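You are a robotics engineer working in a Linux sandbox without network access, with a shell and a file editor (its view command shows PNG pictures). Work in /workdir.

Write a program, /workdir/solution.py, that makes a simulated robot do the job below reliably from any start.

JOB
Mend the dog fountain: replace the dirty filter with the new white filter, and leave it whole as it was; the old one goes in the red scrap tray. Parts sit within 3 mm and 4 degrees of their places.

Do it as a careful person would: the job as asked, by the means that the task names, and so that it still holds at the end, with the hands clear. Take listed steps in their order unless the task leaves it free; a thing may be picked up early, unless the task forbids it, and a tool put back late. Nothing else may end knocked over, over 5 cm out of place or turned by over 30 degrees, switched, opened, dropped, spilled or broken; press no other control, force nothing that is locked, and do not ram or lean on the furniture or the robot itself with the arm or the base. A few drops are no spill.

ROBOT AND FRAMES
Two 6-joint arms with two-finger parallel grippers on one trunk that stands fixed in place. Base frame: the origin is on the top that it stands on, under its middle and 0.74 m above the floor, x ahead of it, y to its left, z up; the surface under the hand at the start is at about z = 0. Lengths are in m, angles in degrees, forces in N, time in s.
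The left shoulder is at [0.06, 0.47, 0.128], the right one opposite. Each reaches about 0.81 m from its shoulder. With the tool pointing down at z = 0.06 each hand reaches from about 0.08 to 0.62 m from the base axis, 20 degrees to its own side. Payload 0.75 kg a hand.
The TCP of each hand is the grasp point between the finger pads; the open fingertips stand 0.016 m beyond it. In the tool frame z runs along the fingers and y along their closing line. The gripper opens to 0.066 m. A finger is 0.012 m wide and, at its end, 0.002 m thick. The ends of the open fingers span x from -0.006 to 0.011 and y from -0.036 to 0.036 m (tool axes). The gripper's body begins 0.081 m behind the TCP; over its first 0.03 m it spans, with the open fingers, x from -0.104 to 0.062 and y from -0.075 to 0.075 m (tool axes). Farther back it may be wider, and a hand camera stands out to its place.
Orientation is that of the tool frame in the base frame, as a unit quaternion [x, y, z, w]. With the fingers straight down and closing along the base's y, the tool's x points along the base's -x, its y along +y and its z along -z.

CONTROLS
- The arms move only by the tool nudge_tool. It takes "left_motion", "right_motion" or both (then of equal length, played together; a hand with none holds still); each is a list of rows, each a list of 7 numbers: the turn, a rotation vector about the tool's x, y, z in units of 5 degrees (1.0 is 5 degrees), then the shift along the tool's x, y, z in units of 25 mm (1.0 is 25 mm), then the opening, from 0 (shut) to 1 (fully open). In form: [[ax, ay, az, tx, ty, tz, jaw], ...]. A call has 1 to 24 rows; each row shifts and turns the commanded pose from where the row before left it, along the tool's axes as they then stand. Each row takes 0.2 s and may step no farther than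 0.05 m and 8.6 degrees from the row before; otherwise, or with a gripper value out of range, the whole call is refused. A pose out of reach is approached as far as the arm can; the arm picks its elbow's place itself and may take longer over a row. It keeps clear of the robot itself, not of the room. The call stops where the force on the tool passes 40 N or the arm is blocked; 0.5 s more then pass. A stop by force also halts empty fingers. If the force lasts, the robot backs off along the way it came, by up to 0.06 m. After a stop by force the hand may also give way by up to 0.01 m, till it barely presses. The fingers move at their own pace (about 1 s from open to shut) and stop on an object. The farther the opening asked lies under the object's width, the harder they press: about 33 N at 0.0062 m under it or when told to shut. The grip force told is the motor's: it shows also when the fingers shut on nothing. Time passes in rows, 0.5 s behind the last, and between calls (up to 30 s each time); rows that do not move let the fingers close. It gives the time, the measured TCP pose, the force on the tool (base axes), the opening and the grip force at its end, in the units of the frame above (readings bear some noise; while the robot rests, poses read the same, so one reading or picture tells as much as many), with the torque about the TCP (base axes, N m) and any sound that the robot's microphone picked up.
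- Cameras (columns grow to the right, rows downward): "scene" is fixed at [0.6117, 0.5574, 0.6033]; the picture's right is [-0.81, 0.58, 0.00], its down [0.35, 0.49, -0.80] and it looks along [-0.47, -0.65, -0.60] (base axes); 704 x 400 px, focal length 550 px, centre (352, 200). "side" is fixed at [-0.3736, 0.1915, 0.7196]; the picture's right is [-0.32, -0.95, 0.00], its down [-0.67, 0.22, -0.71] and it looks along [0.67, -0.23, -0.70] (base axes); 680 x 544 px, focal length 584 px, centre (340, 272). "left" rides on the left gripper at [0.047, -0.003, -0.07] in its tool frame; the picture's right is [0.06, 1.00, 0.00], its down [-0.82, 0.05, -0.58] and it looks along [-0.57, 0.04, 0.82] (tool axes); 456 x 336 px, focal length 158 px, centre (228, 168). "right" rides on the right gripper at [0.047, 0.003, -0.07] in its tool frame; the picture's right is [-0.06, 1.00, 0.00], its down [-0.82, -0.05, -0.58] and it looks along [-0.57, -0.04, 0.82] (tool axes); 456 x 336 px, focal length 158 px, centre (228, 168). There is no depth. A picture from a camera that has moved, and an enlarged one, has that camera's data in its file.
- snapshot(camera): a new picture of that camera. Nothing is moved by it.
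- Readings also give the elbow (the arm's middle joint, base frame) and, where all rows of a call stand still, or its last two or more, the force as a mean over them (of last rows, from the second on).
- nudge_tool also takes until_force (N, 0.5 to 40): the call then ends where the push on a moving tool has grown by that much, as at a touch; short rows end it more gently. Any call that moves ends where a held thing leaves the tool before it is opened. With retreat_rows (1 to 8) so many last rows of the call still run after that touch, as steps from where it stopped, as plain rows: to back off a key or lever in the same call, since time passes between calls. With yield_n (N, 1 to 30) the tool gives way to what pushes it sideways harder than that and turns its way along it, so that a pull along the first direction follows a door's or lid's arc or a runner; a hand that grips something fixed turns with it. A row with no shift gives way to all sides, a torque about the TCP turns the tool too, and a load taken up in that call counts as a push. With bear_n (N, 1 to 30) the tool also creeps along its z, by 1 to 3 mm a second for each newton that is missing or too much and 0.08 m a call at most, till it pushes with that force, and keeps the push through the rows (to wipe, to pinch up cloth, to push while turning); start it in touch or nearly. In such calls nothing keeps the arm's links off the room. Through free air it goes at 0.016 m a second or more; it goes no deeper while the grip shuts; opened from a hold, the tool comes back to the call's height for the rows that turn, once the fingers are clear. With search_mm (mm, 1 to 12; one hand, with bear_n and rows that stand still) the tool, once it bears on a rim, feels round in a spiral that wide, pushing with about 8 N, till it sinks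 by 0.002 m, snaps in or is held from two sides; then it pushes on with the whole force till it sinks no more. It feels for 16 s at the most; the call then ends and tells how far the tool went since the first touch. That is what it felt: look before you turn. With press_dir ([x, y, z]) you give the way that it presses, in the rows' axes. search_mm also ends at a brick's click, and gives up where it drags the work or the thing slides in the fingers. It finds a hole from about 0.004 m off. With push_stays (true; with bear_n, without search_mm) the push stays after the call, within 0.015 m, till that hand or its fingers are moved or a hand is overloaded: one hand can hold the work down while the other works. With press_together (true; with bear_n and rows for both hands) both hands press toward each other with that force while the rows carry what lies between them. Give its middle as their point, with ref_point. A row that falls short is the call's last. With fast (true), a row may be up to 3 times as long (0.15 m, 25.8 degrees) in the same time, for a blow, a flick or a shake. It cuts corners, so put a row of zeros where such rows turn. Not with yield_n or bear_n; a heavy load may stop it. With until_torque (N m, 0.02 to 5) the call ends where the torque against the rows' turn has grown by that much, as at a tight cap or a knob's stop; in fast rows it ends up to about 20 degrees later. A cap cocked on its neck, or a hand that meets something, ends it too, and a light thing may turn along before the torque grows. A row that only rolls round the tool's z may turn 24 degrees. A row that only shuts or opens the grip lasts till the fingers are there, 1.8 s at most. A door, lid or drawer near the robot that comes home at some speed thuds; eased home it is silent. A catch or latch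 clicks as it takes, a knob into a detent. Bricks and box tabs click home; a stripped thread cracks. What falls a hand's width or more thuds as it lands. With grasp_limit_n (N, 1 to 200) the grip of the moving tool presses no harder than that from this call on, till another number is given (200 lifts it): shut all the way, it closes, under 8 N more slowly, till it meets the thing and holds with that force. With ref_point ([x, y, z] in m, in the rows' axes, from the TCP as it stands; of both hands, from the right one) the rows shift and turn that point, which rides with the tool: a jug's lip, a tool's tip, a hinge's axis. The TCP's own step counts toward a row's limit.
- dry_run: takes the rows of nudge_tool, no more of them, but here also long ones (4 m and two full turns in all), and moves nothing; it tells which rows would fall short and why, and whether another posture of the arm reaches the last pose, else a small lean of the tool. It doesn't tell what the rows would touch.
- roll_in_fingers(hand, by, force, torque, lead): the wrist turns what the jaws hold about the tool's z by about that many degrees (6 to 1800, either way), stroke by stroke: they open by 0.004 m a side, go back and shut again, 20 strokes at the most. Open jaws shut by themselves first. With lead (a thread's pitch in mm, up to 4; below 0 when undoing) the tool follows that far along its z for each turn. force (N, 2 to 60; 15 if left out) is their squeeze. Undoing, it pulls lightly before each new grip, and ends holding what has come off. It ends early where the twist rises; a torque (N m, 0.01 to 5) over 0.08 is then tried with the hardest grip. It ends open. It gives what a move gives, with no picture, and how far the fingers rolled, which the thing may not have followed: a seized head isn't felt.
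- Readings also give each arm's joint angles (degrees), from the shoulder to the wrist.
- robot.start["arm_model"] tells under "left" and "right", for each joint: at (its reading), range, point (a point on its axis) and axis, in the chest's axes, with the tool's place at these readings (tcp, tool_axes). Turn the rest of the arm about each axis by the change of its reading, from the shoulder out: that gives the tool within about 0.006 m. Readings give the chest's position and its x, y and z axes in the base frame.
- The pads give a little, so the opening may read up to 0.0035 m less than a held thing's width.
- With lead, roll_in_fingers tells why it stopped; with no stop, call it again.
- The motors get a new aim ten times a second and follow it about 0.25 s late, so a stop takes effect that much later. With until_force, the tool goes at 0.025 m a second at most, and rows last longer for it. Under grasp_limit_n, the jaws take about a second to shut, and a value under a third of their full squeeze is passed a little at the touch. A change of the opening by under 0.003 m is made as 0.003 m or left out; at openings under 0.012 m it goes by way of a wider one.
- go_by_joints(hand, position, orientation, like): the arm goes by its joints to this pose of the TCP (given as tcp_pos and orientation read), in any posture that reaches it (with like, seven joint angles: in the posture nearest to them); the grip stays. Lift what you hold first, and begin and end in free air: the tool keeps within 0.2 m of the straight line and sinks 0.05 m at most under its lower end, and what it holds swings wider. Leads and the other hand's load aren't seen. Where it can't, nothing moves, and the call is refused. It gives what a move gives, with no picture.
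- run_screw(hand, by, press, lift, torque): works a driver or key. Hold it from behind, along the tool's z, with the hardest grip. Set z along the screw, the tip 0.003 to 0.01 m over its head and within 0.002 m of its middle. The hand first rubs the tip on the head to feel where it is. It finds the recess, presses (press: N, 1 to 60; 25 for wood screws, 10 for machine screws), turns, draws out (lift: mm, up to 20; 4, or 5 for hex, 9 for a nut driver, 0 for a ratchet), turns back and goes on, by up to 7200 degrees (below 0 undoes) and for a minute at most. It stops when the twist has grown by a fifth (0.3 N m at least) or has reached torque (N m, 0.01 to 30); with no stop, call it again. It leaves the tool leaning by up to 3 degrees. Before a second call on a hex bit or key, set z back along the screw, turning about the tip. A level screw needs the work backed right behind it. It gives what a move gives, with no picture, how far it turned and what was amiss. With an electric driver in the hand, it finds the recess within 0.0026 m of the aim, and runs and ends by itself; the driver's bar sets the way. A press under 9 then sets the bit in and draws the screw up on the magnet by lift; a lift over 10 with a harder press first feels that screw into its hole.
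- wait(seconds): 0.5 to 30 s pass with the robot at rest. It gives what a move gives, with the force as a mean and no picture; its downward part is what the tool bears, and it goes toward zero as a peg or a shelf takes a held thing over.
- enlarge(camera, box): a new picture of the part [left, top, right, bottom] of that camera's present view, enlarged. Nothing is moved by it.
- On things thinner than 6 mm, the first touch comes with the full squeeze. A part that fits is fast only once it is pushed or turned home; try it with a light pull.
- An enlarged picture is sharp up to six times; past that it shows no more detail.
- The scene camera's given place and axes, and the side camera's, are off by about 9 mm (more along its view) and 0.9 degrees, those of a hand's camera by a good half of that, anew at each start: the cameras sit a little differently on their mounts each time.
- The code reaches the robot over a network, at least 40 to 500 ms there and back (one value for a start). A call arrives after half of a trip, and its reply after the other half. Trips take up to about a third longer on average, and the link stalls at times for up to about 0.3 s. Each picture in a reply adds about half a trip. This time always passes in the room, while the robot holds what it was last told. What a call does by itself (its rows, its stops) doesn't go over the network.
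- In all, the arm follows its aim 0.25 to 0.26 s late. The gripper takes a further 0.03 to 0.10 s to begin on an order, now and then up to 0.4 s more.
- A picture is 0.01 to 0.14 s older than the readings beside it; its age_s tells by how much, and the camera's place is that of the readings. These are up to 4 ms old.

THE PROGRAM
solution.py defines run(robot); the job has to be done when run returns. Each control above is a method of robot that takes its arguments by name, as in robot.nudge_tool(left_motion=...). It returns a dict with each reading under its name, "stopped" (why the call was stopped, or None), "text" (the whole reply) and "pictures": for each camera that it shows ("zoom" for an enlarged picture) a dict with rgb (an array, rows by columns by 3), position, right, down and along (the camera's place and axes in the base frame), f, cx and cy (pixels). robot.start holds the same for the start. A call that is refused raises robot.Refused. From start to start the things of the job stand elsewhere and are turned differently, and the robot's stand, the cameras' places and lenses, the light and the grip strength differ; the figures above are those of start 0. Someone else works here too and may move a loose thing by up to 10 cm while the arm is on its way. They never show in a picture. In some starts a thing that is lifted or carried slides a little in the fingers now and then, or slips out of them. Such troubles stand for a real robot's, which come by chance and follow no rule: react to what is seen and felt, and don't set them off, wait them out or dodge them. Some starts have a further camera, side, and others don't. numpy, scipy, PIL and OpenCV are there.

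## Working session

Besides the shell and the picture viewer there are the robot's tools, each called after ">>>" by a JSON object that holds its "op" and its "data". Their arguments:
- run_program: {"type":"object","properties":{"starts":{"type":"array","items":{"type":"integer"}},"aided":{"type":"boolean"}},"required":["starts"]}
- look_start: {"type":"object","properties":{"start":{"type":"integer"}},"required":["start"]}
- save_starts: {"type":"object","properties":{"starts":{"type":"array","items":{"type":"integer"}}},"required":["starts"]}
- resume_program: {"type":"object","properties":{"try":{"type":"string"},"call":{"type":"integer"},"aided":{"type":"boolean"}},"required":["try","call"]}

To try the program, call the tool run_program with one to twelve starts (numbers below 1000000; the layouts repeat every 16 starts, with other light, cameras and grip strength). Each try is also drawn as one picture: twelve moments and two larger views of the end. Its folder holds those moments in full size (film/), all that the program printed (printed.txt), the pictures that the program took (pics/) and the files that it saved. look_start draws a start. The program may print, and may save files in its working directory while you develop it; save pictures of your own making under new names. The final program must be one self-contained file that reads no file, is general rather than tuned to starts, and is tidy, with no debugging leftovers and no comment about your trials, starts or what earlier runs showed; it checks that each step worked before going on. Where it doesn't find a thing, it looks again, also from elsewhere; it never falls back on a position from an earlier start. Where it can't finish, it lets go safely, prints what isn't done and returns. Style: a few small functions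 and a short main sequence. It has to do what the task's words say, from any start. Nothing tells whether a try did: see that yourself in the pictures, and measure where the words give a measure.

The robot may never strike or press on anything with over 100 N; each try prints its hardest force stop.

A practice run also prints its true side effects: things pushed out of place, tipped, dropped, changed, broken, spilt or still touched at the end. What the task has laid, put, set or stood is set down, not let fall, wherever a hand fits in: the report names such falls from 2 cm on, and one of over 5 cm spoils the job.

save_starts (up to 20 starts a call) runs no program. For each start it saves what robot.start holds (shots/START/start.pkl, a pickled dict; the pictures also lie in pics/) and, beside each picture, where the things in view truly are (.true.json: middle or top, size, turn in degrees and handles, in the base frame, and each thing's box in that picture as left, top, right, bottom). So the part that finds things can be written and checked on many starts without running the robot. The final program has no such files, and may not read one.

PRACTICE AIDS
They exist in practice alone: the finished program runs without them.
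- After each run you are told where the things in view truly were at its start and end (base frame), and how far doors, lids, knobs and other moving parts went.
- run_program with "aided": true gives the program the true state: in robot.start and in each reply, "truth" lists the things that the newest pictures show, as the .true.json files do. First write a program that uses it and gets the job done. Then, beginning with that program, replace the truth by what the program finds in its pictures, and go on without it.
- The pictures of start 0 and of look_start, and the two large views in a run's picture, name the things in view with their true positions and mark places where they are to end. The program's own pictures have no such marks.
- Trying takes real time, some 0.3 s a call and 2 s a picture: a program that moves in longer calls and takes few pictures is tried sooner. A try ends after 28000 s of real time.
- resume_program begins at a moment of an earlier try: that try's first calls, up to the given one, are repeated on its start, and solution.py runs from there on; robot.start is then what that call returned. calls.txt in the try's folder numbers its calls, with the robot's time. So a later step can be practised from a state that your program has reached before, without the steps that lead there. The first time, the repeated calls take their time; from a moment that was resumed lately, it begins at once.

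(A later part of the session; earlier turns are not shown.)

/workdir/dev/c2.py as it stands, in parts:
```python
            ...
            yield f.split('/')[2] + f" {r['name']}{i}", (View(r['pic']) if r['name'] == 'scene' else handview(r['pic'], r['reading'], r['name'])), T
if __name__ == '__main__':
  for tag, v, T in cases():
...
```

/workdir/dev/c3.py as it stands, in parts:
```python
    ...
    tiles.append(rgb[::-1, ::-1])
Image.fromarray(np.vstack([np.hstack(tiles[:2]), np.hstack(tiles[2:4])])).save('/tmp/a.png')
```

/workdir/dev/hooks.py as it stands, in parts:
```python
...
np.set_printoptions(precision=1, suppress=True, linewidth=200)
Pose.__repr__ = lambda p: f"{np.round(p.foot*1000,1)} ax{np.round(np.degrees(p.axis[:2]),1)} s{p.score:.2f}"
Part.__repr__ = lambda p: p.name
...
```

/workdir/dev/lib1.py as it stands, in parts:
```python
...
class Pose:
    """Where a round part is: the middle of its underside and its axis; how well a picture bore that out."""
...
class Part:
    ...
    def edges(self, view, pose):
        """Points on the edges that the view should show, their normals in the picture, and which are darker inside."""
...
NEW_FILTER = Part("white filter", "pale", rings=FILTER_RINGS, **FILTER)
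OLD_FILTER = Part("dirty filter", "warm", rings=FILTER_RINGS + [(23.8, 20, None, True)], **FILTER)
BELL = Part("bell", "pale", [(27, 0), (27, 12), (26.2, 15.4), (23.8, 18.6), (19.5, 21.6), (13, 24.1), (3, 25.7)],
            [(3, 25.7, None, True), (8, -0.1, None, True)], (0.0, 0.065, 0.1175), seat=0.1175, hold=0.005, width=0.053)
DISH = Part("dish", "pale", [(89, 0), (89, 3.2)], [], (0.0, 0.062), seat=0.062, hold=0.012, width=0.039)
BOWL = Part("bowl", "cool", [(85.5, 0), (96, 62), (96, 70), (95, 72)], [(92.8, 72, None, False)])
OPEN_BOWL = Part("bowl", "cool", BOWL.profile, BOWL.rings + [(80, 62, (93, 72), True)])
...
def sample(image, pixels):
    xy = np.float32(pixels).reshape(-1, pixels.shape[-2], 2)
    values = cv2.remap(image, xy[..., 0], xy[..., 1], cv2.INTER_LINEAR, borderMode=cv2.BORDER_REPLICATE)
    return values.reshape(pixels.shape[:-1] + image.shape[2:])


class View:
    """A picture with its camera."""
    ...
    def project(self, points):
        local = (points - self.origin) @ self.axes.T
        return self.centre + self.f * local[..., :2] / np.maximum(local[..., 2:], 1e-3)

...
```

```bash
cd /workdir; grep -v '    \. ' runs/014_start1/log.txt | cut -c1-200 | head -105
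```

```text
[2 6s] > search  white filter
[2 6s] > sight  scene white filter
[4 6s]       fit#0 white filter [160.6 214.3  12.4] ax[-0.1 -0. ] s0.98 moved [-10.4   6.3   7.4] -true [-18.4   6.3   4.4] tilt 0
[4 6s] < sight [160.6 214.3  12.4] ax[-0.1 -0. ] s0.98
[4 6s] < search [160.6 214.3  12.4] ax[-0.1 -0. ] s0.98
[4 6s] > search  scrap tray
[4 6s] > sight  scene scrap tray
[5 6s] < sight [  0. 187.   0.] ax[0. 0.] s0.94
[5 6s] < search [  0. 187.   0.] ax[0. 0.] s0.94
[5 6s] > search  dish
[5 6s] > sight  scene dish
[7 6s]       fit#1 dish [161.3 -61.9  60. ] ax[ 0.2 -0.1] s0.88 moved [-0.7 -5.9 -2. ] -true [-13.7   4.   -2. ] tilt 0
[7 6s] < sight [161.3 -61.9  60. ] ax[ 0.2 -0.1] s0.88
[7 6s] < search [161.3 -61.9  60. ] ax[ 0.2 -0.1] s0.88
[7 6s] > survey  right dish
[9 12s]       fit#2 dish [195.2 -79.1  63.6] ax[-2.6  2.5] s0.91 moved [ 33.9 -17.1   3.6] -true [ 19.6 -12.5   1.6] tilt 0
[11 14s]       fit#3 dish [194.2 -80.2  61.2] ax[-2.4  2.9] s1.00 moved [-1.  -1.1 -2.4] -true [ 18.6 -13.5  -0.8] tilt 0
[13 14s]       fit#4 dish [190.3 -80.1  59.6] ax[-2.5  2.9] s1.00 moved [-3.8  0.1 -1.6] -true [ 14.8 -13.4  -2.4] tilt 0
[13 14s] < survey ([183.8 -72.3  59.8] ax[0. 0.] s1.00, array([1. , 3.7, 1.5]), array([ 3.3, -2. ,  0. ]))
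[13 14s] > free_spot  right dish
[19 20s] < free_spot [ 408. -155.    0.]
[19 20s] > free_spot  right bell
[19 20s] < free_spot [  78. -242.    0.]
[19 20s] > pick_up  right bell
[21 24s]       fit#5 bell [184.4 -72.  115.5] ax[0.4 0.5] s0.97 moved [0.7 0.3 0.3] -true [ 9.5 -5.9 -1.5] tilt 0
[24 26s]       fit#6 bell [184.5 -72.1 115.8] ax[0.1 0.1] s0.94 moved [ 0.1 -0.1  0.3] -true [ 9.5 -6.1 -1.2] tilt 0
[29 30s]       fit#7 bell [183.9 -72.2 116.7] ax[-0.1 -1. ] s0.92 moved [-0.6 -0.1  0.9] -true [ 8.9 -6.4 -0.3] tilt 0
[33 34s]       fit#8 bell [183.7 -72.1 116.5] ax[-0.1 -1.3] s0.94 moved [-0.1  0.1 -0.3] -true [ 7.7 -6.4 -0.5] tilt 0
[34 36s] TEXT heard: pop
[35 37s] < pick_up ([ 4.5 -0.1 21.7] ax[-0.  -0.1] s0.00, 0.0516, 0)
[35 37s] > carry right [  78. -242.    0.] 0.14675425079803645
[37 40s]       fit#9 bell [  81.1 -239.6  153.9] ax[-0.9 -1.5] s0.97 moved [ 0.1 -0.2  0.3] -true [13.9 -5.9 -0.1] tilt 1
[37 40s] < carry ([ 4.7 -0.3 21.4] ax[-0.1  0.2] s0.00, 0.0516)
[38 41s] > lower right [  78.  -242.    -2.2]
[39 45s] STOPPED stopped in row 13 (right hand): the force on the tool changed by as much as was asked; the commanded pose now lies on the row's line, as far along as 
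[39 45s] < lower (array([-0.9,  1.1,  2.4]), [-0.5, 1.8, 0.2])
[39 45s] > let_go  right
[41 47s] < let_go bowl=[175, -66, 39]/0 white=[179, 208, 18]/0 dish=[175, -66, 75]/0 spout=[175, -66, 95]/0 bell=[66, -234, 13]/0 tray=[10, 187, 13]/0
[42 50s] > free_spot  right dish
[42 50s] < free_spot [ 408. -155.    0.]
[42 50s] > pick_up  right dish
[44 52s]       fit#10 dish [184.3 -72.1  60.4] ax[-0.1 -0.2] s1.00 moved [0.6 0.2 0.7] -true [ 9.3 -6.1 -1.6] tilt 0
[47 55s]       fit#11 dish [184.2 -71.4  61. ] ax[-0.1 -0.4] s0.95 moved [-0.2  0.6  0.6] -true [ 9.1 -5.5 -1. ] tilt 0
[50 58s]       fit#12 dish [183.5 -72.2  60.6] ax[ 0.1 -0.4] s0.79 moved [-0.7 -0.8 -0.3] -true [ 8.5 -6.3 -1.4] tilt 0
[53 61s]       fit#13 dish [183.6 -72.5  60.9] ax[ 0.1 -0.4] s0.75 moved [ 0.1 -0.3  0.2] -true [ 7.6 -6.5 -1.1] tilt 0
[55 64s] TEXT heard: pop
[55 64s] < pick_up ([ 3.9 -0.3 27.4] ax[-0.1 -0.1] s0.00, 0.0394, 0)
[55 64s] > carry right [ 408. -155.    0.] 0.09575425079803646
[57 67s]       fit#14 dish [ 447.1 -157.6  117.6] ax[-0.4  0.2] s0.00 moved [42.2 -5.5 17.2] -true [ 45.  -11.6  15.6] tilt 5
[57 67s]       fit#15 dish [ 447.1 -157.6  117.6] ax[-0.4  0.2] s0.00 moved [42.2 -5.5 17.2] -true [ 45.  -11.6  15.6] tilt 5
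[57 67s] < carry ([ 3.9 -0.3 27.4] ax[-0.1 -0.1] s0.00, 0.0394)
[59 69s] > lower right [ 408.  -155.    -2.2]
[60 73s] STOPPED stopped in row 15 (right hand): the force on the tool changed by as much as was asked; the commanded pose now lies on the row's line, as far along as 
[60 73s] < lower (array([0. , 0.9, 1.2]), [-0.8, -0.6, 0.9])
[60 73s] > let_go  right
[62 76s] < let_go bowl=[175, -66, 39]/0 white=[179, 208, 18]/0 dish=[405, -149, 13]/0 spout=[406, -148, 34]/0 bell=[66, -234, 13]/0 tray=[10, 187, 13]/0
[64 82s] > survey  left bowl
[66 86s]       fit#16 bowl [187.1 -74.3  -3. ] ax[-3.9  0.5] s0.68 moved [ 3.3 -2.  -0.8] -true [ 9.5 -8.  -3.1] tilt 0
[68 86s]       fit#17 bowl [187.4 -80.3  -5.3] ax[-4.2  0.5] s0.73 moved [ 0.3 -6.  -2.3] -true [  9.5 -13.9  -5.4] tilt 0
[68 86s] < survey ([171.3 -78.3  -5.5] ax[0. 0.] s0.73, array([-5.9, -1.4,  2.9]), array([-4. ,  1.5,  0. ]))
[68 86s] > pick_up  left dirty filter
[69 86s]       fit#18 dirty filter [171.5 -77.1  37.6] ax[ 0.3 -0.6] s0.87 moved [-12.3  -4.8  -0.2] -true [ -3.5 -11.2  -2.4] tilt 0
[74 92s]       fit#19 dirty filter [169.1 -78.   36. ] ax[0.  1.2] s0.90 moved [-2.4 -0.9 -1.5] -true [ -5.9 -11.8  -4. ] tilt 0
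[79 96s]       fit#20 dirty filter [168.5 -76.8  36.5] ax[0.7 0.1] s0.92 moved [-0.6  1.2  0.5] -true [ -6.4 -10.8  -3.5] tilt 0
[84 101s]       fit#21 dirty filter [168.3 -77.9  36.5] ax[0.7 0.2] s0.79 moved [-0.2 -1.1 -0. ] -true [-6.6 -9.9 -3.5] tilt 0
[86 104s] < pick_up ([ 5.2  0.1 22.4] ax[-9.   0.2] s0.00, 0.0518, 9)
[89 111s] > sight  left scrap tray
[90 111s]       fit#22 dirty filter [ -2.1 169.1 205. ] ax[0.4 2.1] s0.82 moved [-0.2 -1.5 -1.6] -true [ -5.  -15.6  -3. ] tilt 1
[90 111s] < sight [  3. 175.   0.] ax[0. 0.] s1.00
[90 111s] > carry left [  3. 175.   0.] 0.08
[92 113s]       fit#23 dirty filter [  0.8 173.7  85.2] ax[0.3 0.9] s0.90 moved [-0.1  0.   0.2] -true [ -6.2 -13.1  -1.8] tilt 1
[92 113s] < carry ([ 4.   0.1 24.1] ax[-7.1  0.2] s0.00, 0.0518)
[93 114s] > lower left [  3.  175.   -1.5]
[94 117s] STOPPED stopped in row 11 (left hand): the force on the tool changed by as much as was asked; the commanded pose now lies on the row's line, as far along as t
[94 117s] < lower (array([ 0.7, -1.4,  2.9]), [0.3, 0.4, 0.1])
[94 117s] > let_go  left
[96 120s] < let_go bowl=[175, -66, 39]/0 white=[179, 208, 18]/0 dish=[405, -149, 13]/0 spout=[406, -148, 34]/0 bell=[66, -234, 13]/0 tray=[10, 187, 13]/0 dirty=[12, 186, 14]/0
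[99 123s]       fit#24 dirty filter [  6.8 172.3   5.4] ax[ 0.6 -0.5] s0.71 moved [ 3.1 -1.3  3.9] -true [ -5.1 -13.8   1.4] tilt 0
[99 123s] > sight  left scrap tray
[100 123s] < sight [  3. 172.   0.] ax[0. 0.] s0.64
[100 123s] > survey  left bowl
[103 128s]       fit#25 bowl [169.1 -79.5  -5.8] ax[ 4.1 -0.7] s0.60 moved [-2.2 -1.2 -0.3] -true [ -3.1 -14.   -5.9] tilt 0
[105 128s]       fit#26 bowl [169.3 -79.2  -6.5] ax[ 4.3 -0. ] s0.58 moved [ 0.2  0.3 -0.7] -true [ -2.8 -13.2  -6.6] tilt 0
[105 128s] < survey ([186.  -79.3  -5.7] ax[0. 0.] s0.58, array([-5.9, -1.3,  2.5]), array([0.2, 0.6, 0. ]))
[105 128s] > pick_up  left white filter
[107 131s]       fit#27 white filter [158.1 218.6  29. ] ax[-4.6  8.4] s0.20 moved [-2.5  4.3 16.7] -true [-21.7  12.1  20.9] tilt 0
[107 131s] > sight  left white filter
[109 131s]       fit#28 white filter [195.2 202.4  12.1] ax[-4.4 -0.6] s0.96 moved [-2.8  3.4  7.1] -true [15.5 -5.7  4.1] tilt 0
[109 131s] < sight [195.2 202.4  12.1] ax[-4.4 -0.6] s0.96
[111 133s]       fit#29 white filter [195.3 206.1   9.1] ax[-4.2 -1.2] s0.96 moved [ 0.   3.7 -3. ] -true [15.5 -2.1  1.1] tilt 0
[114 137s]       fit#30 white filter [197.6 207.3  -2.3] ax[-4.7 -3.1] s0.21 moved [  2.4   1.2 -11.4] -true [ 17.8  -1.2 -10.4] tilt 0
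[114 137s] TROUBLE the white filter is no longer where it was
[114 137s] bowl=[175, -66, 39]/0 white=[179, 208, 18]/0 dish=[405, -149, 13]/0 spout=[406, -148, 34]/0 bell=[66, -234, 13]/0 tray=[10, 187, 13]/0 dirty=[12, 186, 14]/0
[115 140s] > survey  left bowl
[117 143s]       fit#31 bowl [185.1 -79.7  -6.1] ax[ 1. -1.] s0.50 moved [-0.9 -0.4 -0.4] -true [ 10.8 -14.3  -6.1] tilt 0
[119 143s]       fit#32 bowl [185.8 -79.   -6.6] ax[ 0.4 -1.4] s0.57 moved [ 0.7  0.7 -0.5] -true [ 11.  -13.9  -6.6] tilt 0
[119 143s] < survey ([187.3 -84.4  -5.8] ax[0. 0.] s0.57, array([-6. , -1.2,  2.8]), array([ 0.3, -0.8,  0. ]))
[119 143s] > pick_up  left white filter
[121 147s]       fit#33 white filter [197.8 200.2  10.1] ax[-4.9  0.2] s0.96 moved [ 2.5 -5.9  1. ] -true [17.9 -7.8  2. ] tilt 0
[124 151s]       fit#34 white filter [200.1 196.1   0.1] ax[ 0. -1.] s0.15 moved [  2.3  -4.2 -10. ] -true [ 21.1 -12.1  -7.9] tilt 0
[124 151s] TROUBLE the white filter is no longer where it was
[124 151s] bowl=[175, -66, 39]/0 white=[179, 208, 18]/0 dish=[405, -149, 13]/0 spout=[406, -148, 34]/0 bell=[66, -234, 13]/0 tray=[10, 187, 13]/0 dirty=[12, 186, 14]/0
[125 154s] > survey  left bowl
[127 156s]       fit#35 bowl [188.8 -86.9  -7.8] ax[-1.4  3.2] s0.56 moved [ 1.5 -2.5 -2. ] -true [ 12.8 -18.7  -7.9] tilt 0
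[129 156s]       fit#36 bowl [188.9 -86.7  -7.8] ax[-1.6  3.4] s0.59 moved [ 0.1  0.2 -0. ] -true [ 12.8 -18.4  -7.9] tilt 0
```

```bash
cd /workdir/dev; cat > rv.py <<'EOF'
import sys, pickle, os
from lib1 import *
from PIL import Image, ImageDraw
np.set_printoptions(precision=1, suppress=True, linewidth=200)
Pose.__repr__ = lambda p: f"{np.round(p.foot*1000,1)} ax{np.round(np.degrees(p.axis[:2]),1)} s{p.score:.2f}"
def recs(run): return pickle.load(open(f'/workdir/runs/{run}/recs.pkl', 'rb'))
def load(r):
    rgb = np.ascontiguousarray(cv2.imdecode(r['png'], 1)[..., ::-1])
    v = View(dict(rgb=rgb, position=r['origin'], right=r['axes'][0], down=r['axes'][1], along=r['axes'][2], f=r['f'], cx=r['centre'][0] + .5, cy=r['centre'][1] + .5))
    v.clear = np.float32(np.unpackbits(r['clear'])[:rgb[..., 0].size].reshape(rgb.shape[:2]))
    part = {'bell': BELL, 'dish': DISH, 'white filter': NEW_FILTER, 'dirty filter': OLD_FILTER, 'bowl': OPEN_BOWL if r['rings'] > 1 else BOWL}[r['part']]
    return v, rgb, part, Pose(*r['guess']), Pose(*r['pose'])
def draw(v, rgb, items, text='', w=560):
    k = w / rgb.shape[1]; im = Image.fromarray(rgb).resize((w, int(rgb.shape[0] * k)), Image.LANCZOS); d = ImageDraw.Draw(im)
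    for part, pose, col in items:
        P = v.project(part.edges(v, pose)[0])
        for (x, y), c in zip((P + .5) * k, sample(v.clear, P)):
            if abs(x) < 1e4 and abs(y) < 1e4: d.ellipse([x - .9, y - .9, x + .9, y + .9], fill=col if c > .99 else (90, 90, 90))
    d.text((3, 3), text, fill=(255, 255, 0)); return im
def sheet(ims, cols=3):
    w, h = max(i.width for i in ims), max(i.height for i in ims)
    S = Image.new('RGB', (w * min(cols, len(ims)), h * ((len(ims) + cols - 1) // cols)))
    for i, m in enumerate(ims): S.paste(m, (i % cols * w, i // cols * h))
    S.save('/tmp/a.png')
if __name__ == '__main__':
    ims = []
    for a in sys.argv[1:]:
        if '_' in a: R = recs(a); continue
        v, rgb, part, g, p = load(R[int(a)])
        ims.append(draw(v, rgb, [(part, g, (0, 255, 0)), (part, p, (255, 0, 255))], f'{a} {p}'))
    sheet(ims)
EOF
python3 rv.py 014_start1 14 17 26 29 30 34
```

```text
(no output)
```

View /tmp/a.png

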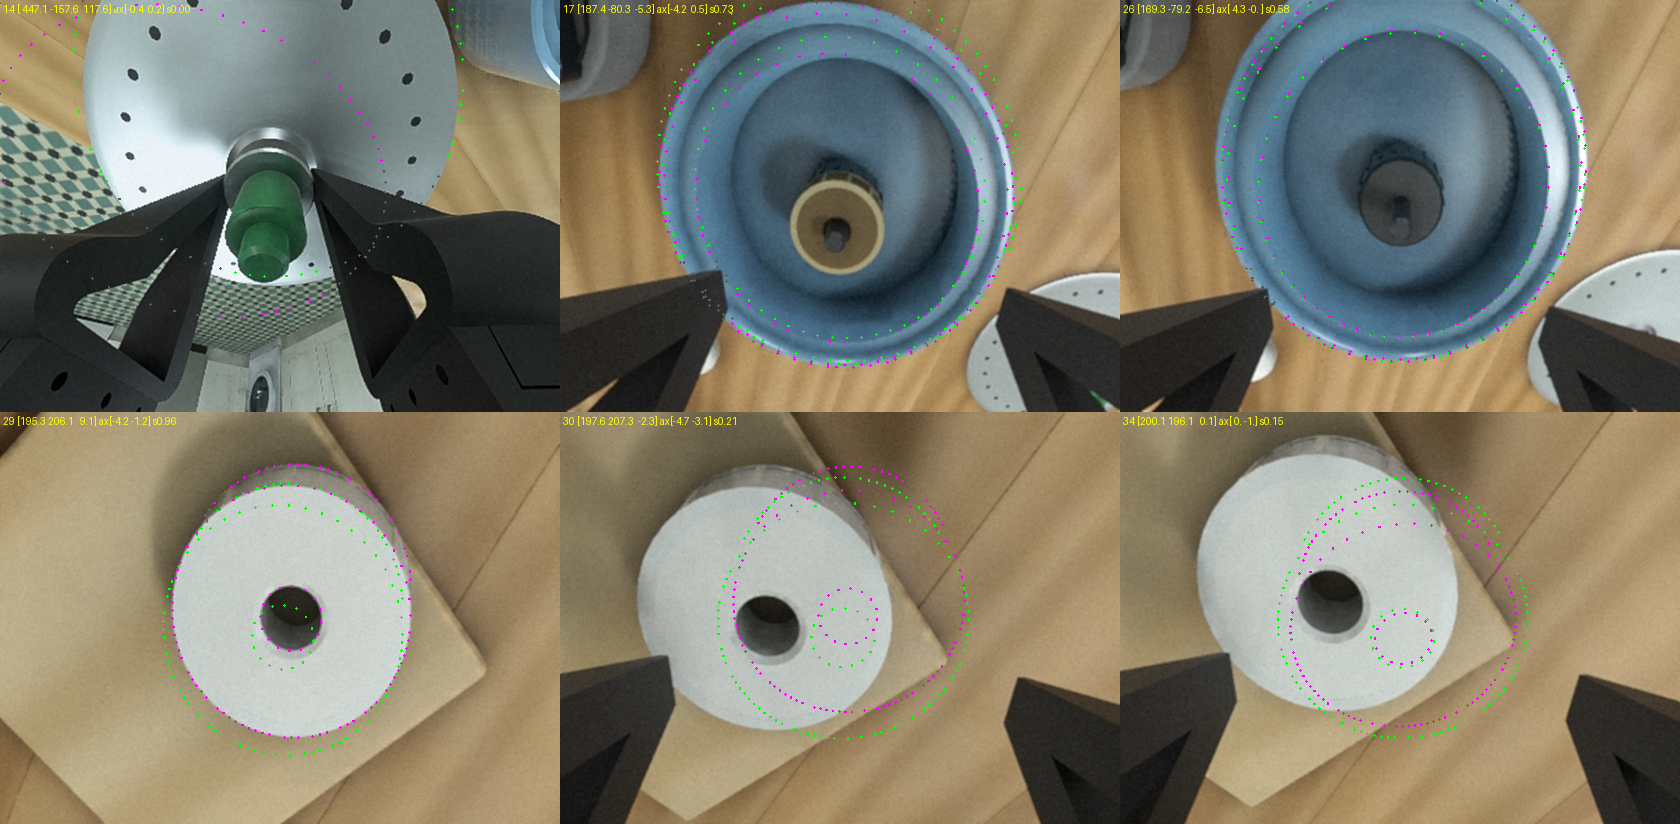

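```bash
cd /workdir; grep -v '    \. ' runs/014_start2/log.txt | cut -c1-170 | sed -n '/pick_up  right white/,$p' | head -70
```

```text
[96 138s] > pick_up  right white filter
[99 144s]       fit#26 white filter [ 324.5 -335.1   37.8] ax[ -6.7 -13.9] s0.11 moved [ 0.6  1.5 25.7] -true [-10.7  18.5  30.4] tilt 16
[99 144s] > sight  right white filter
[101 144s]       fit#27 white filter [ 339.7 -355.8   11.7] ax[-4.9 -2.6] s0.68 moved [-2.3  0.2  6.7] -true [ 4.8 -0.3  4.7] tilt 16
[101 144s] < sight [ 339.7 -355.8   11.7] ax[-4.9 -2.6] s0.68
[103 149s]       fit#28 white filter [ 337.5 -354.5    7.9] ax[-10.  -12.1] s1.00 moved [-2.1  1.3 -3.8] -true [ 1.8 -0.6  0.6] tilt 16
[105 151s]       fit#29 white filter [ 334.8 -353.2    6.6] ax[-10.6 -12.9] s0.99 moved [-2.7  1.3 -1.3] -true [-1.   0.6 -0.8] tilt 16
[108 155s]       fit#30 white filter [ 334.7 -355.6    4.8] ax[ -9.9 -12.3] s0.98 moved [-0.1 -2.4 -1.8] -true [-1.   1.3 -1.6] tilt 15
[110 159s] < pick_up ([ 5.5 -0.2 23. ] ax[-1.   0.3] s0.00, 0.052, 0)
[110 159s] > put_on_peg right bowl [ 276.  -111.1   -3.2] ax[0. 0.] s0.76 0.078
[110 159s] > carry right [ 276.  -111.1   -3.2] 0.09075420806774998
[113 163s]       fit#31 white filter [ 281.4 -115.3   96.2] ax[-0.7  0.5] s0.97 moved [-0.2 -0.2  0.4] -true [ 2.3 -1.2 -1.8] tilt 1
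[113 163s] < carry ([ 5.7 -0.1 22.5] ax[-1.3  0. ] s0.00, 0.052)
[116 166s]       fit#32 white filter [ 276.4 -111.    84.4] ax[-0.2  0. ] s0.98 moved [ 0. -0.  0.] -true [ 2.4 -0.  -1.6] tilt 1
[116 166s]       fit#33 bowl [ 276.1 -112.    -3. ] ax[-0.3 -0.5] s0.66 moved [ 0.2 -1.   0.2] -true [ 2.9  0.6 -3. ] tilt 0
[121 172s]       fit#34 white filter [ 275.2 -112.    78.7] ax[0.  0.3] s0.98 moved [-0. -0.  0.] -true [ 2.2 -1.  -1.3] tilt 1
[121 172s]       fit#35 bowl [ 275.9 -111.9   -3.6] ax[-0.6 -1. ] s0.73 moved [-0.2  0.2 -0.6] -true [ 2.5  0.4 -3.6] tilt 0
[121 172s] > lower right [ 275.9 -111.9   36.4]
[122 174s] STOPPED stopped in row 6 (right hand): the force on the tool changed by as much as was asked; the commanded pose now lies on the row's line, as far along as t
[123 176s] STOPPED stopped in row 4 (right hand): the force on the tool changed by as much as was asked; the commanded pose now lies on the row's line, as far along as t
[123 176s] TROUBLE something is in the way of the white filter
[123 176s] bowl=[273, -113, 39]/0 white=[273, -112, 85]/1 dish=[49, -201, 13]/0 spout=[48, -201, 34]/0 bell=[512, -377, 13]/0 tray=[479, -222, 13]/0 dirty=[481, -221, 14]
[123 176s] > free_spot  right white filter
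[123 176s] < free_spot [ 432. -437.    0.]
[123 176s] > carry right [ 432. -437.    0.] 0.14575420806774997
[126 182s]       fit#36 white filter [ 430.5 -434.4  144.2] ax[-0.3 -1.8] s0.95 moved [ 0.2 -0.  -0.3] -true [-1.6 -1.7  0.2] tilt 2
[126 182s] < carry ([ 5.6 -0.2 22.8] ax[-0.8  0.3] s0.00, 0.052)
[128 185s] > lower right [ 432.  -437.    -3.2]
[129 188s] STOPPED stopped in row 11 (right hand): the force on the tool changed by as much as was asked; the commanded pose now lies on the row's line, as far along as 
[129 188s] < lower (array([1. , 2.3, 3.8]), [0.0, 0.1, 1.6])
[129 188s] > let_go  right
[131 192s] < let_go bowl=[273, -113, 39]/0 white=[433, -434, 10]/0 dish=[49, -201, 13]/0 spout=[48, -201, 34]/0 bell=[512, -377, 13]/0 tray=[479, -222, 13]/0 dirty=[481, 
[132 195s] > survey  right bowl
[134 198s]       fit#37 bowl [ 275.8 -111.2   -2.4] ax[-0.  -0.2] s0.76 moved [-0.2 -0.1  0.8] -true [ 2.8  1.7 -2.4] tilt 0
[136 198s]       fit#38 bowl [ 275.7 -111.3   -2.5] ax[ 0.2 -0.1] s0.73 moved [-0.1 -0.2 -0. ] -true [ 2.8  1.6 -2.5] tilt 0
[136 198s] < survey ([ 276.3 -111.6   -2.5] ax[0. 0.] s0.73, array([-4.6, -4.1,  3. ]), array([ 4.1, -1.8,  0. ]))
[136 198s] > pick_up  right white filter
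[138 204s]       fit#39 white filter [ 436.  -436.2    2.7] ax[-2.4 -0.3] s0.99 moved [ 3.  -1.5  2.1] -true [ 2.6 -2.3  2.7] tilt 0
[141 208s]       fit#40 white filter [ 433.5 -434.4    0.9] ax[-1.  -0.9] s0.99 moved [-2.5  1.8 -1.8] -true [ 0.3 -0.6  0.9] tilt 0
[143 210s]       fit#41 white filter [ 432.7 -434.7    0.3] ax[-1.  -0.8] s0.99 moved [-0.8 -0.2 -0.6] -true [-0.5 -0.8  0.3] tilt 0
[146 214s]       fit#42 white filter [ 432.4 -435.     0.2] ax[-1.1 -0.9] s0.97 moved [-0.3 -0.3 -0.1] -true [ 0.3 -0.1  0.2] tilt 0
[148 218s] < pick_up ([ 2.6 -0.  22.7] ax[0.3 0.1] s0.00, 0.0516, 0)
[148 218s] > put_on_peg right bowl [ 276.3 -111.6   -2.5] ax[0. 0.] s0.73 0.078
[148 218s] > carry right [ 276.3 -111.6   -2.5] 0.09153812555038163
[151 224s]       fit#43 white filter [ 280.7 -118.2   93.3] ax[-1.1  0.7] s0.97 moved [-0.1 -0.1  0.2] -true [ 2.5 -1.  -1.7] tilt 2
[151 224s] < carry ([ 2.7  0.  22.5] ax[ 0.3 -0.2] s0.00, 0.0516)
[153 226s]       fit#44 white filter [ 277.8 -111.7   88.9] ax[-0.4  0.2] s0.97 moved [-0.  -0.1  0.1] -true [ 2.7 -0.6 -1.1] tilt 1
[153 226s]       fit#45 bowl [ 276.  -112.4   -3.3] ax[-0.3 -0.2] s0.67 moved [-0.3 -0.7 -0.8] -true [ 2.7  0.5 -3.3] tilt 0
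[158 231s]       fit#46 white filter [ 275.1 -115.1   76.7] ax[0.6 1. ] s0.96 moved [-0.  -0.   0.1] -true [ 2.2 -1.  -1.4] tilt 1
[158 231s]       fit#47 bowl [ 275.  -113.4   -3.4] ax[-0.5 -0.7] s0.70 moved [-1.  -1.  -0.1] -true [ 1.6 -0.8 -3.4] tilt 0
[158 231s] > lower right [ 275.  -113.4   36.6]
[159 234s] STOPPED stopped in row 5 (right hand): the force on the tool changed by as much as was asked; the commanded pose now lies on the row's line, as far along as t
[160 236s] STOPPED stopped in row 3 (right hand): the force on the tool changed by as much as was asked; the commanded pose now lies on the row's line, as far along as t
[160 236s] TROUBLE something is in the way of the white filter
[160 236s] bowl=[273, -113, 39]/0 white=[274, -112, 86]/1 dish=[49, -201, 13]/0 spout=[48, -201, 34]/0 bell=[512, -377, 13]/0 tray=[479, -222, 13]/0 dirty=[481, -221, 14]
[160 236s] > free_spot  right white filter
[160 236s] < free_spot [ 432. -437.    0.]
[160 236s] > carry right [ 432. -437.    0.] 0.14653812555038162
[163 241s]       fit#48 white filter [ 431.4 -435.3  145.9] ax[-0.7 -1.8] s0.96 moved [ 0.2 -0.  -0.4] -true [-0.7 -1.7 -0.1] tilt 2
[163 241s] < carry ([ 2.5 -0.  22.8] ax[0.7 0.1] s0.00, 0.0516)
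[165 244s] STOPPED stopped in row 1 (right hand): the held thing left the tool; the commanded pose is now the measured one
[165 244s] TROUBLE the white filter slipped out of the fingers
[165 244s] bowl=[273, -113, 39]/0 white=[438, -439, 10]/0 dish=[49, -201, 13]/0 spout=[48, -201, 34]/0 bell=[512, -377, 13]/0 tray=[479, -222, 13]/0 dirty=[481, -221, 14]
[167 249s] > survey  right bowl
[169 253s]       fit#49 bowl [ 276.3 -110.9   -2.2] ax[-0.1 -0.4] s0.75 moved [-0.   0.7  0.2] -true [ 3.2  1.8 -2.2] tilt 0
[171 253s]       fit#50 bowl [ 276.3 -111.3   -2.2] ax[-0.2 -0. ] s0.76 moved [ 0.  -0.4  0. ] -true [ 3.2  1.6 -2.2] tilt 0
[171 253s] < survey ([ 275.5 -111.5   -2.2] ax[0. 0.] s0.76, array([-4.6, -4.1,  3. ]), array([ 4.2, -1.7,  0. ]))
[171 253s] > pick_up  right white filter
[173 258s]       fit#51 white filter [ 439.8 -439.     3.4] ax[-1.  -0.2] s0.99 moved [ 7.1 -4.3  3.1] -true [ 1.6 -0.   3.4] tilt 0
[176 263s]       fit#52 white filter [ 440.1 -436.5    3.1] ax[0.5 1.3] s0.03 moved [ 0.3  2.5 -0.2] -true [59.2 31.7  3.1] tilt 0
```

```bash
cd /workdir; grep -E "seat white" runs/010_start0/printed.txt | cut -c1-130; sed -n '/^\[116 /,/^\[125 /p' runs/014_start2/log.txt | grep '    \. ' | cut -c1-150;  sed -n '/^\[153 /,/^\[166 /p' runs/014_start2/log.txt | grep '    \. ' | cut -c1-150; grep -A3 "gripped dirty" runs/010_start0/printed.txt | head -1; sed -n 48,55p runs/010_start0/printed.txt | cut -c1-100
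```

```text
[130 174s]    seat white filter 0.05 miss [-4.6 -2.6 -6. ] tilt 0.6 [-2.4, 9.3, -2.7]
[136 181s]    seat white filter 0.05 miss [ 1.6 -0.3 -1.2] tilt 0.2 [3.5, -10.4, 0.2]
[137 181s]    seat white filter 0.041 miss [  1.5  -0.  -10.3] tilt 0.1 [3.5, -10.4, 0.2]
[144 189s]    seat white filter 0.041 miss [-0.4 -0.2  3.5] tilt 0.2 [2.2, -8.0, 1.9]
[147 192s]    seat white filter 0.041 miss [-0.4  0.4 -0.5] tilt 0.1 [-1.5, 6.6, -2.5]
[148 192s]    seat white filter 0.033 miss [-0.5  0.5 -8.6] tilt 0.1 [-1.5, 6.6, -2.5]
[150 194s]    seat white filter 0.033 miss [-1.2  3.1 -6.6] tilt 1.0 [1.6, -5.7, 4.6]
[152 196s]    seat white filter 0.033 miss [-0.3 -0.4 -3.6] tilt 0.4 [1.6, -1.0, 1.4]
[154 197s]    seat white filter 0.033 miss [ 0.1 -1.3  0.3] tilt 0.4 [0.3, 1.8, 0.7]
[155 197s]    seat white filter 0.006 miss [  0.   -1.4 -26.1] tilt 0.4 [0.3, 1.8, 0.7]
[157 200s]    seat white filter 0.006 miss [ 1.1  0.2 -3. ] tilt 0.2 [-0.6, 1.4, 3.5]
[159 202s]    seat white filter 0.006 miss [ 1.   0.4 -0.8] tilt 0.2 [-1.4, 2.1, 4.3]
[160 202s]    seat white filter 0.001 miss [ 1.   0.4 -5.7] tilt 0.2 [-1.4, 2.1, 4.3]
[162 204s]    seat white filter 0.001 miss [ 0.7  0.8 -0.8] tilt 0.3 [-0.3, 1.6, 8.3]
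[117 168s]         . r 1 [0.9 0.  4.5] -> [ 278.1 -106.7  104.4] [-0.3, -0.8, 0.8] 0.052 
[118 169s]         . r 1 [ 0.3 -0.8  1.8] -> [ 278.  -106.6  101.5] [0.8, 1.8, 2.0] 0.052 
[119 171s]         . r 1 [ 0.4 -1.2 -1.1] -> [ 277.8 -107.3  101.4] [0.1, -0.7, 0.2] 0.052 
[120 172s]         . r 1 [-0.3 -1.  -1.2] -> [ 277.8 -107.4  101.3] [0.8, 2.2, 0.2] 0.052 
[122 174s]         . r 19 [-0.9  3.3 54.1] -> [ 278.  -108.2   96.3] [-1.4, -0.2, -0.5] 0.052 6
[123 176s]         . r 17 [-1.4  3.6 49.1] -> [ 278.2 -107.8   96.1] [-0.8, -0.2, -0.1] 0.052 6
[124 178s]         . r 5 [  0.7  -5.3 -72.1] -> [ 276.6 -109.3  160. ] [0.2, 1.1, -3.1] 0.052 
[125 182s]         . r 13 [  46.9 -347.9   19.7] -> [ 435.6 -434.6  167.1] [-5.6, -0.6, -1.2] 0.052 
[154 228s]         . r 2 [1.2 1.8 9.2] -> [ 279.3 -104.8  106.3] [0.5, -0.1, 2.7] 0.0516 
[155 229s]         . r 2 [ 5.3 -0.7  4.3] -> [ 276.2 -109.    98.5] [0.1, 2.3, 1.5] 0.0516 
[156 230s]         . r 1 [ 0.3 -1.8 -3.6] -> [ 275.2 -110.3   98.4] [-0.1, 0.9, -0.9] 0.0516 
[157 231s]         . r 1 [-1.3 -2.  -3.7] -> [ 276.7 -112.4   99. ] [-0.4, 0.9, -1.4] 0.0516 
[159 234s]         . r 18 [-3.1  4.8 51.7] -> [ 278.1 -109.9   96.8] [0.5, -0.2, 2.0] 0.0516 6
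[160 236s]         . r 17 [ 0.3  4.4 49.6] -> [ 277.9 -110.    96.6] [-0.4, 0.5, -0.3] 0.0516 6
[161 238s]         . r 5 [  2.2  -5.1 -72.1] -> [ 278.1 -111.7  159.6] [0.5, 0.4, -2.7] 0.0516 
[162 241s]         . r 13 [  48.7 -344.1   19.2] -> [ 433.9 -435.8  168.7] [-5.0, -0.9, -2.2] 0.0516 
[164 243s]         . r 4 [ -4.8   4.9 118.2] -> [ 439.2 -435.9   54.9] [1.0, 0.0, 1.1] 0.0516 
[165 244s]         . r 1 [ 4.3 -0.2  4.7] -> [ 438.1 -435.6   52.9] [1.0, 0.0, 1.2] 0.0 
[166 246s]         . r 1 [0. 0. 0.] -> [ 437.9 -435.7   52.9] [-1.8, -0.5, -0.9] 0.0656 
[86 113s] gripped dirty filter 0.0527 [ 4.3 -0.  23.3] ax[-14.8   0.2] s0.00
[88 115s]    lift [-0.5  1.   3.6] [0.7, -0.7, -4.1]
[89 116s]    lift [-0.2  1.   8.6] [1.4, -1.7, -4.8]
[90 118s]    lift [ 0.1  0.4 18. ] [0.0, -0.7, -2.7]
[91 119s]    lift [-0.2  0.6 24.9] [0.2, 0.0, -3.9]
[92 121s]    lift [ 1.3  0.2 34.1] [-0.2, -0.5, -3.3]
[93 122s]    lift [ 1.2 -0.3 46.9] [-0.6, 3.8, -2.6]
[95 126s]    fit  dirty filter [  9.6 186.   90.2] ax[-0.1  3.1] s0.94 moved [-0.2 -1.9 -1.4] -true 
[95 126s]    grip [ 3.6  0.4 25.1] ax[-13.5   0.2] s0.00 0.0527
```

```bash
cd /workdir/dev; python3 - <<'EOF'
from rv import *
R = recs('014_start2'); ims = []
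for i in (33, 35, 47, 38):
    v, rgb, part, g, p = load(R[i]); ims.append(draw(v, rgb, [], str(i), 700))
sheet(ims, 2)
EOF
```

```text
(no output)
```

View /tmp/a.png

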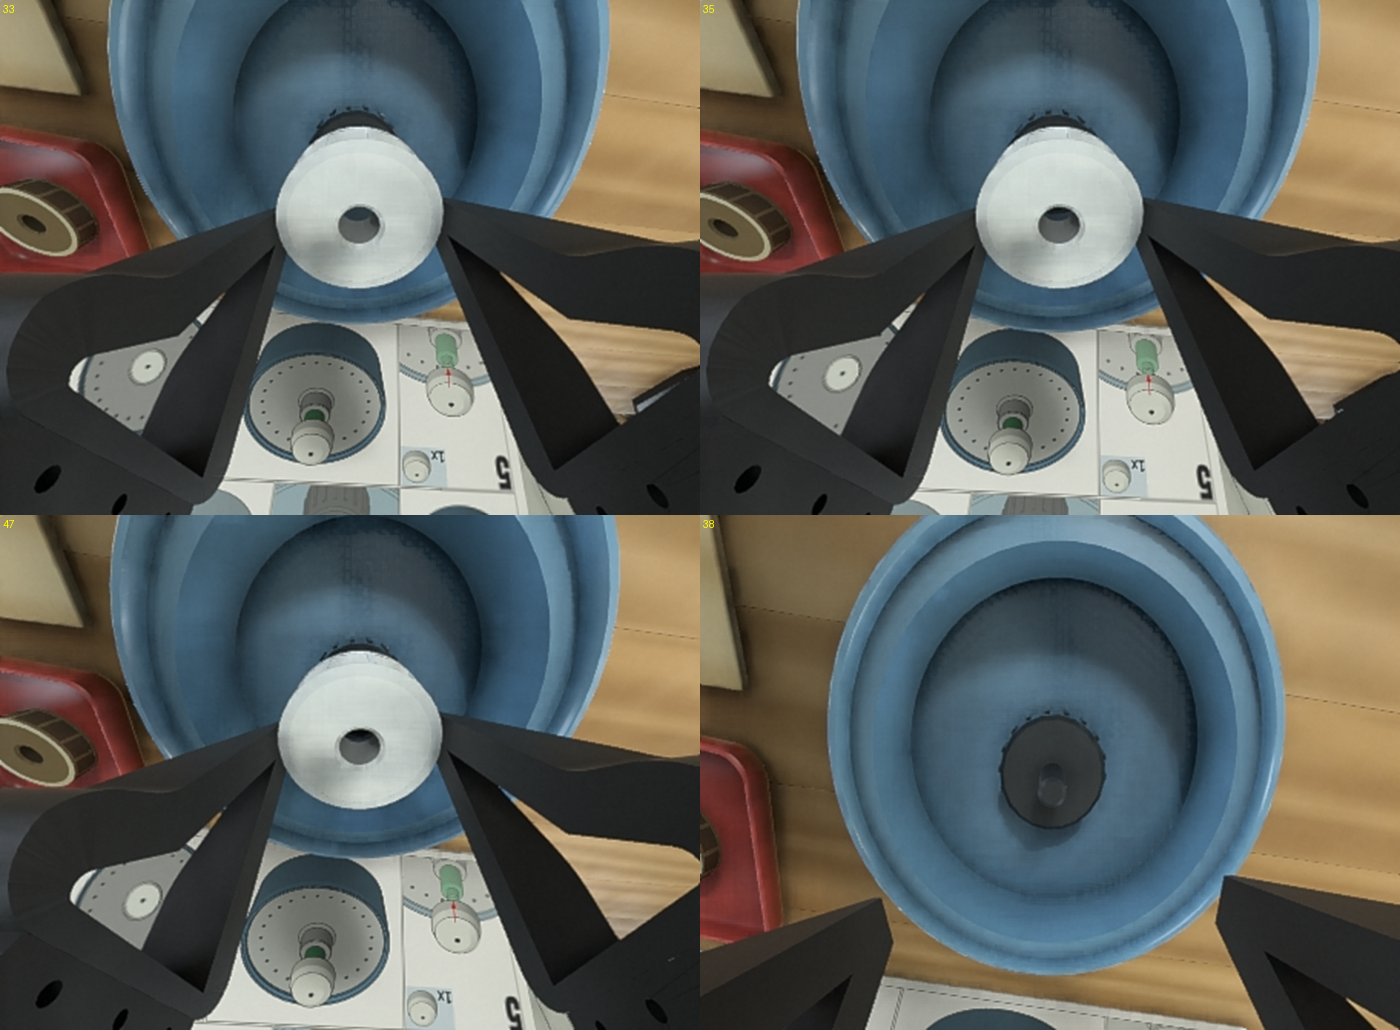

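```bash
cd /workdir; cat > dev/exp.py <<'EOF'
import numpy as np
def show(tag, r, h='right'):
    T = {t['name']: t for t in r.get('truth', [])}
    s = ' '.join(f"{k.split()[0]}={np.round(np.array(v['centre'])*1000,1).tolist()}/{v['tilt']}" for k, v in T.items() if k in ('dog fountain bowl','white filter'))
    print(tag, r['t'], np.round(np.array(r[h+'_tcp_pos'])*1000,1), r[h+'_contact_force'], (r['stopped'] or '')[:200], [l for l in r['text'].splitlines() if 'heard' in l or ':' not in l[:32]], s)
EOF
cat dev/exp.py - > solution.py <<'EOF'
def run(robot):
    r = robot.nudge_tool(right_motion=[[0,0,0,0,0,0,0]]*3, bear_n=8, search_mm=3); show('search', r); print(r['text'][-400:])
    r = robot.nudge_tool(right_motion=[[0,0,0,0,0,0.12,0]]*16, until_force=6); show('down', r)
EOF
```

```text
(no output)
```

>>> {"op": "resume_program", "data": {"try": "014_start2", "call": 122, "aided": true}}

```text
start 2: the program ran to its end; ended at 196 s after 2 calls; force stops 0; side effects: fountain filter is still touched; picture: runs/015_start2/film.png
truly, at the start (base frame, m): dog fountain bowl middle [0.273, -0.113, 0.039], turned -61.0 degrees; white filter middle [0.334, -0.356, 0.017], turned -50.0 degrees; fountain drinking dish middle [0.273, -0.113, 0.075], turned -61.0 degrees; fountain spout middle [0.273, -0.113, 0.095], turned -61.0 degrees; fountain bell middle [0.273, -0.113, 0.13], turned -61.0 degrees; scrap tray top [0.479, -0.222, 0.004], turned -49.0 degrees; filter board middle [0.378, -0.315, 0.004], turned -45.0 degrees; red scrap tray middle [0.479, -0.222, 0.013], turned -49.0 degrees
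truly, at the end (base frame, m): dog fountain bowl middle [0.273, -0.113, 0.039], turned -61.0 degrees; white filter middle [0.273, -0.112, 0.05], turned -18.0 degrees; fountain drinking dish middle [0.049, -0.201, 0.013], turned -24.0 degrees; fountain spout middle [0.048, -0.201, 0.034], turned -24.0 degrees; fountain bell middle [0.512, -0.377, 0.013], turned -109.0 degrees; dirty filter middle [0.481, -0.221, 0.014], turned -80.0 degrees; scrap tray top [0.479, -0.222, 0.004], turned -49.0 degrees; filter board middle [0.378, -0.315, 0.004], turned -45.0 degrees; red scrap tray middle [0.479, -0.222, 0.013], turned -49.0 degrees; dog fountain leaflet middle [0.477, 0.04, 0.133], turned -46.0 degrees; damson taster jar middle [0.482, 0.084, -0.179], turned -46.0 degrees; taster jar board middle [0.513, -0.011, -0.221], turned -45.0 degrees; strawberry taster jar middle [0.544, 0.021, -0.179], turned -45.0 degrees; lemon curd taster jar middle [0.607, -0.041, -0.179], turned -50.0 degrees
search 194.4 [ 278.5 -108.4   60.9] [-2.3, -6.6, 10.8]  ["right joints allow a turn about the tool's z of: [170.0, -180.0]", 'the right tool went since the first touch: [0.0002, -0.0001, -0.0002]'] dog=[273.0, -113.0, 39.0]/0 white=[274.0, -113.0, 50.0]/1
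]
right_grip_width: 0.0516
right_finger_force: 31.1
right_joint angles: [60.9, 19.0, 0.0, 97.2, -4.8, 64.1, 4.4]
right_elbow: [0.1349, -0.3361, 0.3919]
right joints allow a turn about the tool's z of: [170.0, -180.0]
the right tool went since the first touch: [0.0002, -0.0001, -0.0002]
chest position: [-0.0001, -0.0001, 0.1278]
chest axes: [[1.0, 0.0, 0.0001], [0.0, 1.0, 0.0], [-0.0001, 0.0, 1.0]]
down 196.0 [ 278.4 -108.    60.8] [0.2, -0.7, 0.4] stopped in row 3 (right hand): the force on the tool changed by as much as was asked; the commanded pose now lies on the row's line, as far along as the tool got ["right joints allow a turn about the tool's z of: [170.0, -180.0]"] dog=[273.0, -113.0, 39.0]/0 white=[273.0, -112.0, 50.0]/0
```

```bash
cd /workdir; cat dev/exp.py - > solution.py <<'EOF'
def run(robot):
    for i in range(9):
        r = robot.nudge_tool(right_motion=[[0,0,0,0,0,0.08,0]]); show('step', r)
EOF
```

```text
(no output)
```

>>> {"op": "resume_program", "data": {"try": "014_start2", "call": 122, "aided": true}}

```text
start 2: the program ran to its end; ended at 184 s after 9 calls; force stops 0; side effects: fountain filter is still touched; picture: runs/016_start2/film.png
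truly, at the start (base frame, m): dog fountain bowl middle [0.273, -0.113, 0.039], turned -61.0 degrees; white filter middle [0.334, -0.356, 0.017], turned -50.0 degrees; fountain drinking dish middle [0.273, -0.113, 0.075], turned -61.0 degrees; fountain spout middle [0.273, -0.113, 0.095], turned -61.0 degrees; fountain bell middle [0.273, -0.113, 0.13], turned -61.0 degrees; scrap tray top [0.479, -0.222, 0.004], turned -49.0 degrees; filter board middle [0.378, -0.315, 0.004], turned -45.0 degrees; red scrap tray middle [0.479, -0.222, 0.013], turned -49.0 degrees
truly, at the end (base frame, m): dog fountain bowl middle [0.273, -0.113, 0.039], turned -61.0 degrees; white filter middle [0.273, -0.112, 0.073], turned -15.0 degrees; fountain drinking dish middle [0.049, -0.201, 0.013], turned -24.0 degrees; fountain spout middle [0.048, -0.201, 0.034], turned -24.0 degrees; fountain bell middle [0.512, -0.377, 0.013], turned -109.0 degrees; dirty filter middle [0.481, -0.221, 0.014], turned -80.0 degrees; scrap tray top [0.479, -0.222, 0.004], turned -49.0 degrees; dog fountain leaflet middle [0.477, 0.04, 0.133], turned -46.0 degrees; filter board middle [0.378, -0.315, 0.004], turned -45.0 degrees; red scrap tray middle [0.479, -0.222, 0.013], turned -49.0 degrees; taster jar board middle [0.513, -0.011, -0.221], turned -45.0 degrees
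step 175.4 [ 277.9 -108.4   96.3] [-1.1, -1.2, 0.5]  ["right joints allow a turn about the tool's z of: [170.0, -170.0]"] dog=[273.0, -113.0, 39.0]/0 white=[273.0, -112.0, 85.0]/1
step 176.6 [ 278.4 -107.5   96.2] [-0.2, 0.3, 1.5]  ["right joints allow a turn about the tool's z of: [170.0, -170.0]"] dog=[273.0, -113.0, 39.0]/0 white=[273.0, -112.0, 85.0]/1
step 177.7 [ 278.4 -107.6   96.1] [-0.4, 0.8, 4.0]  ["right joints allow a turn about the tool's z of: [170.0, -170.0]"] dog=[273.0, -113.0, 39.0]/0 white=[273.0, -112.0, 85.0]/1
step 178.8 [ 278.2 -108.    94.2] [0.0, 0.2, 3.5]  ["right joints allow a turn about the tool's z of: [170.0, -170.0]"] dog=[273.0, -113.0, 39.0]/0 white=[273.0, -112.0, 83.0]/1
step 179.9 [ 278.2 -107.9   92.1] [-0.5, 0.3, 2.3]  ["right joints allow a turn about the tool's z of: [170.0, -170.0]"] dog=[273.0, -113.0, 39.0]/0 white=[273.0, -112.0, 81.0]/1
step 181.0 [ 278.2 -108.2   90.3] [-0.8, -0.8, 1.6]  ["right joints allow a turn about the tool's z of: [170.0, -170.0]"] dog=[273.0, -113.0, 39.0]/0 white=[273.0, -112.0, 79.0]/1
step 182.1 [ 278.2 -108.    87.2] [-1.1, -0.3, 2.5]  ["right joints allow a turn about the tool's z of: [170.0, -170.0]"] dog=[273.0, -113.0, 39.0]/0 white=[273.0, -112.0, 76.0]/1
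step 183.2 [ 278.1 -108.1   85.6] [-0.9, -0.8, 1.2]  ["right joints allow a turn about the tool's z of: [170.0, -170.0]"] dog=[273.0, -113.0, 39.0]/0 white=[273.0, -112.0, 75.0]/1
step 184.3 [ 278.1 -108.2   83.8] [-0.4, 0.0, 2.4]  ["right joints allow a turn about the tool's z of: [170.0, -170.0]"] dog=[273.0, -113.0, 39.0]/0 white=[273.0, -112.0, 73.0]/1
```

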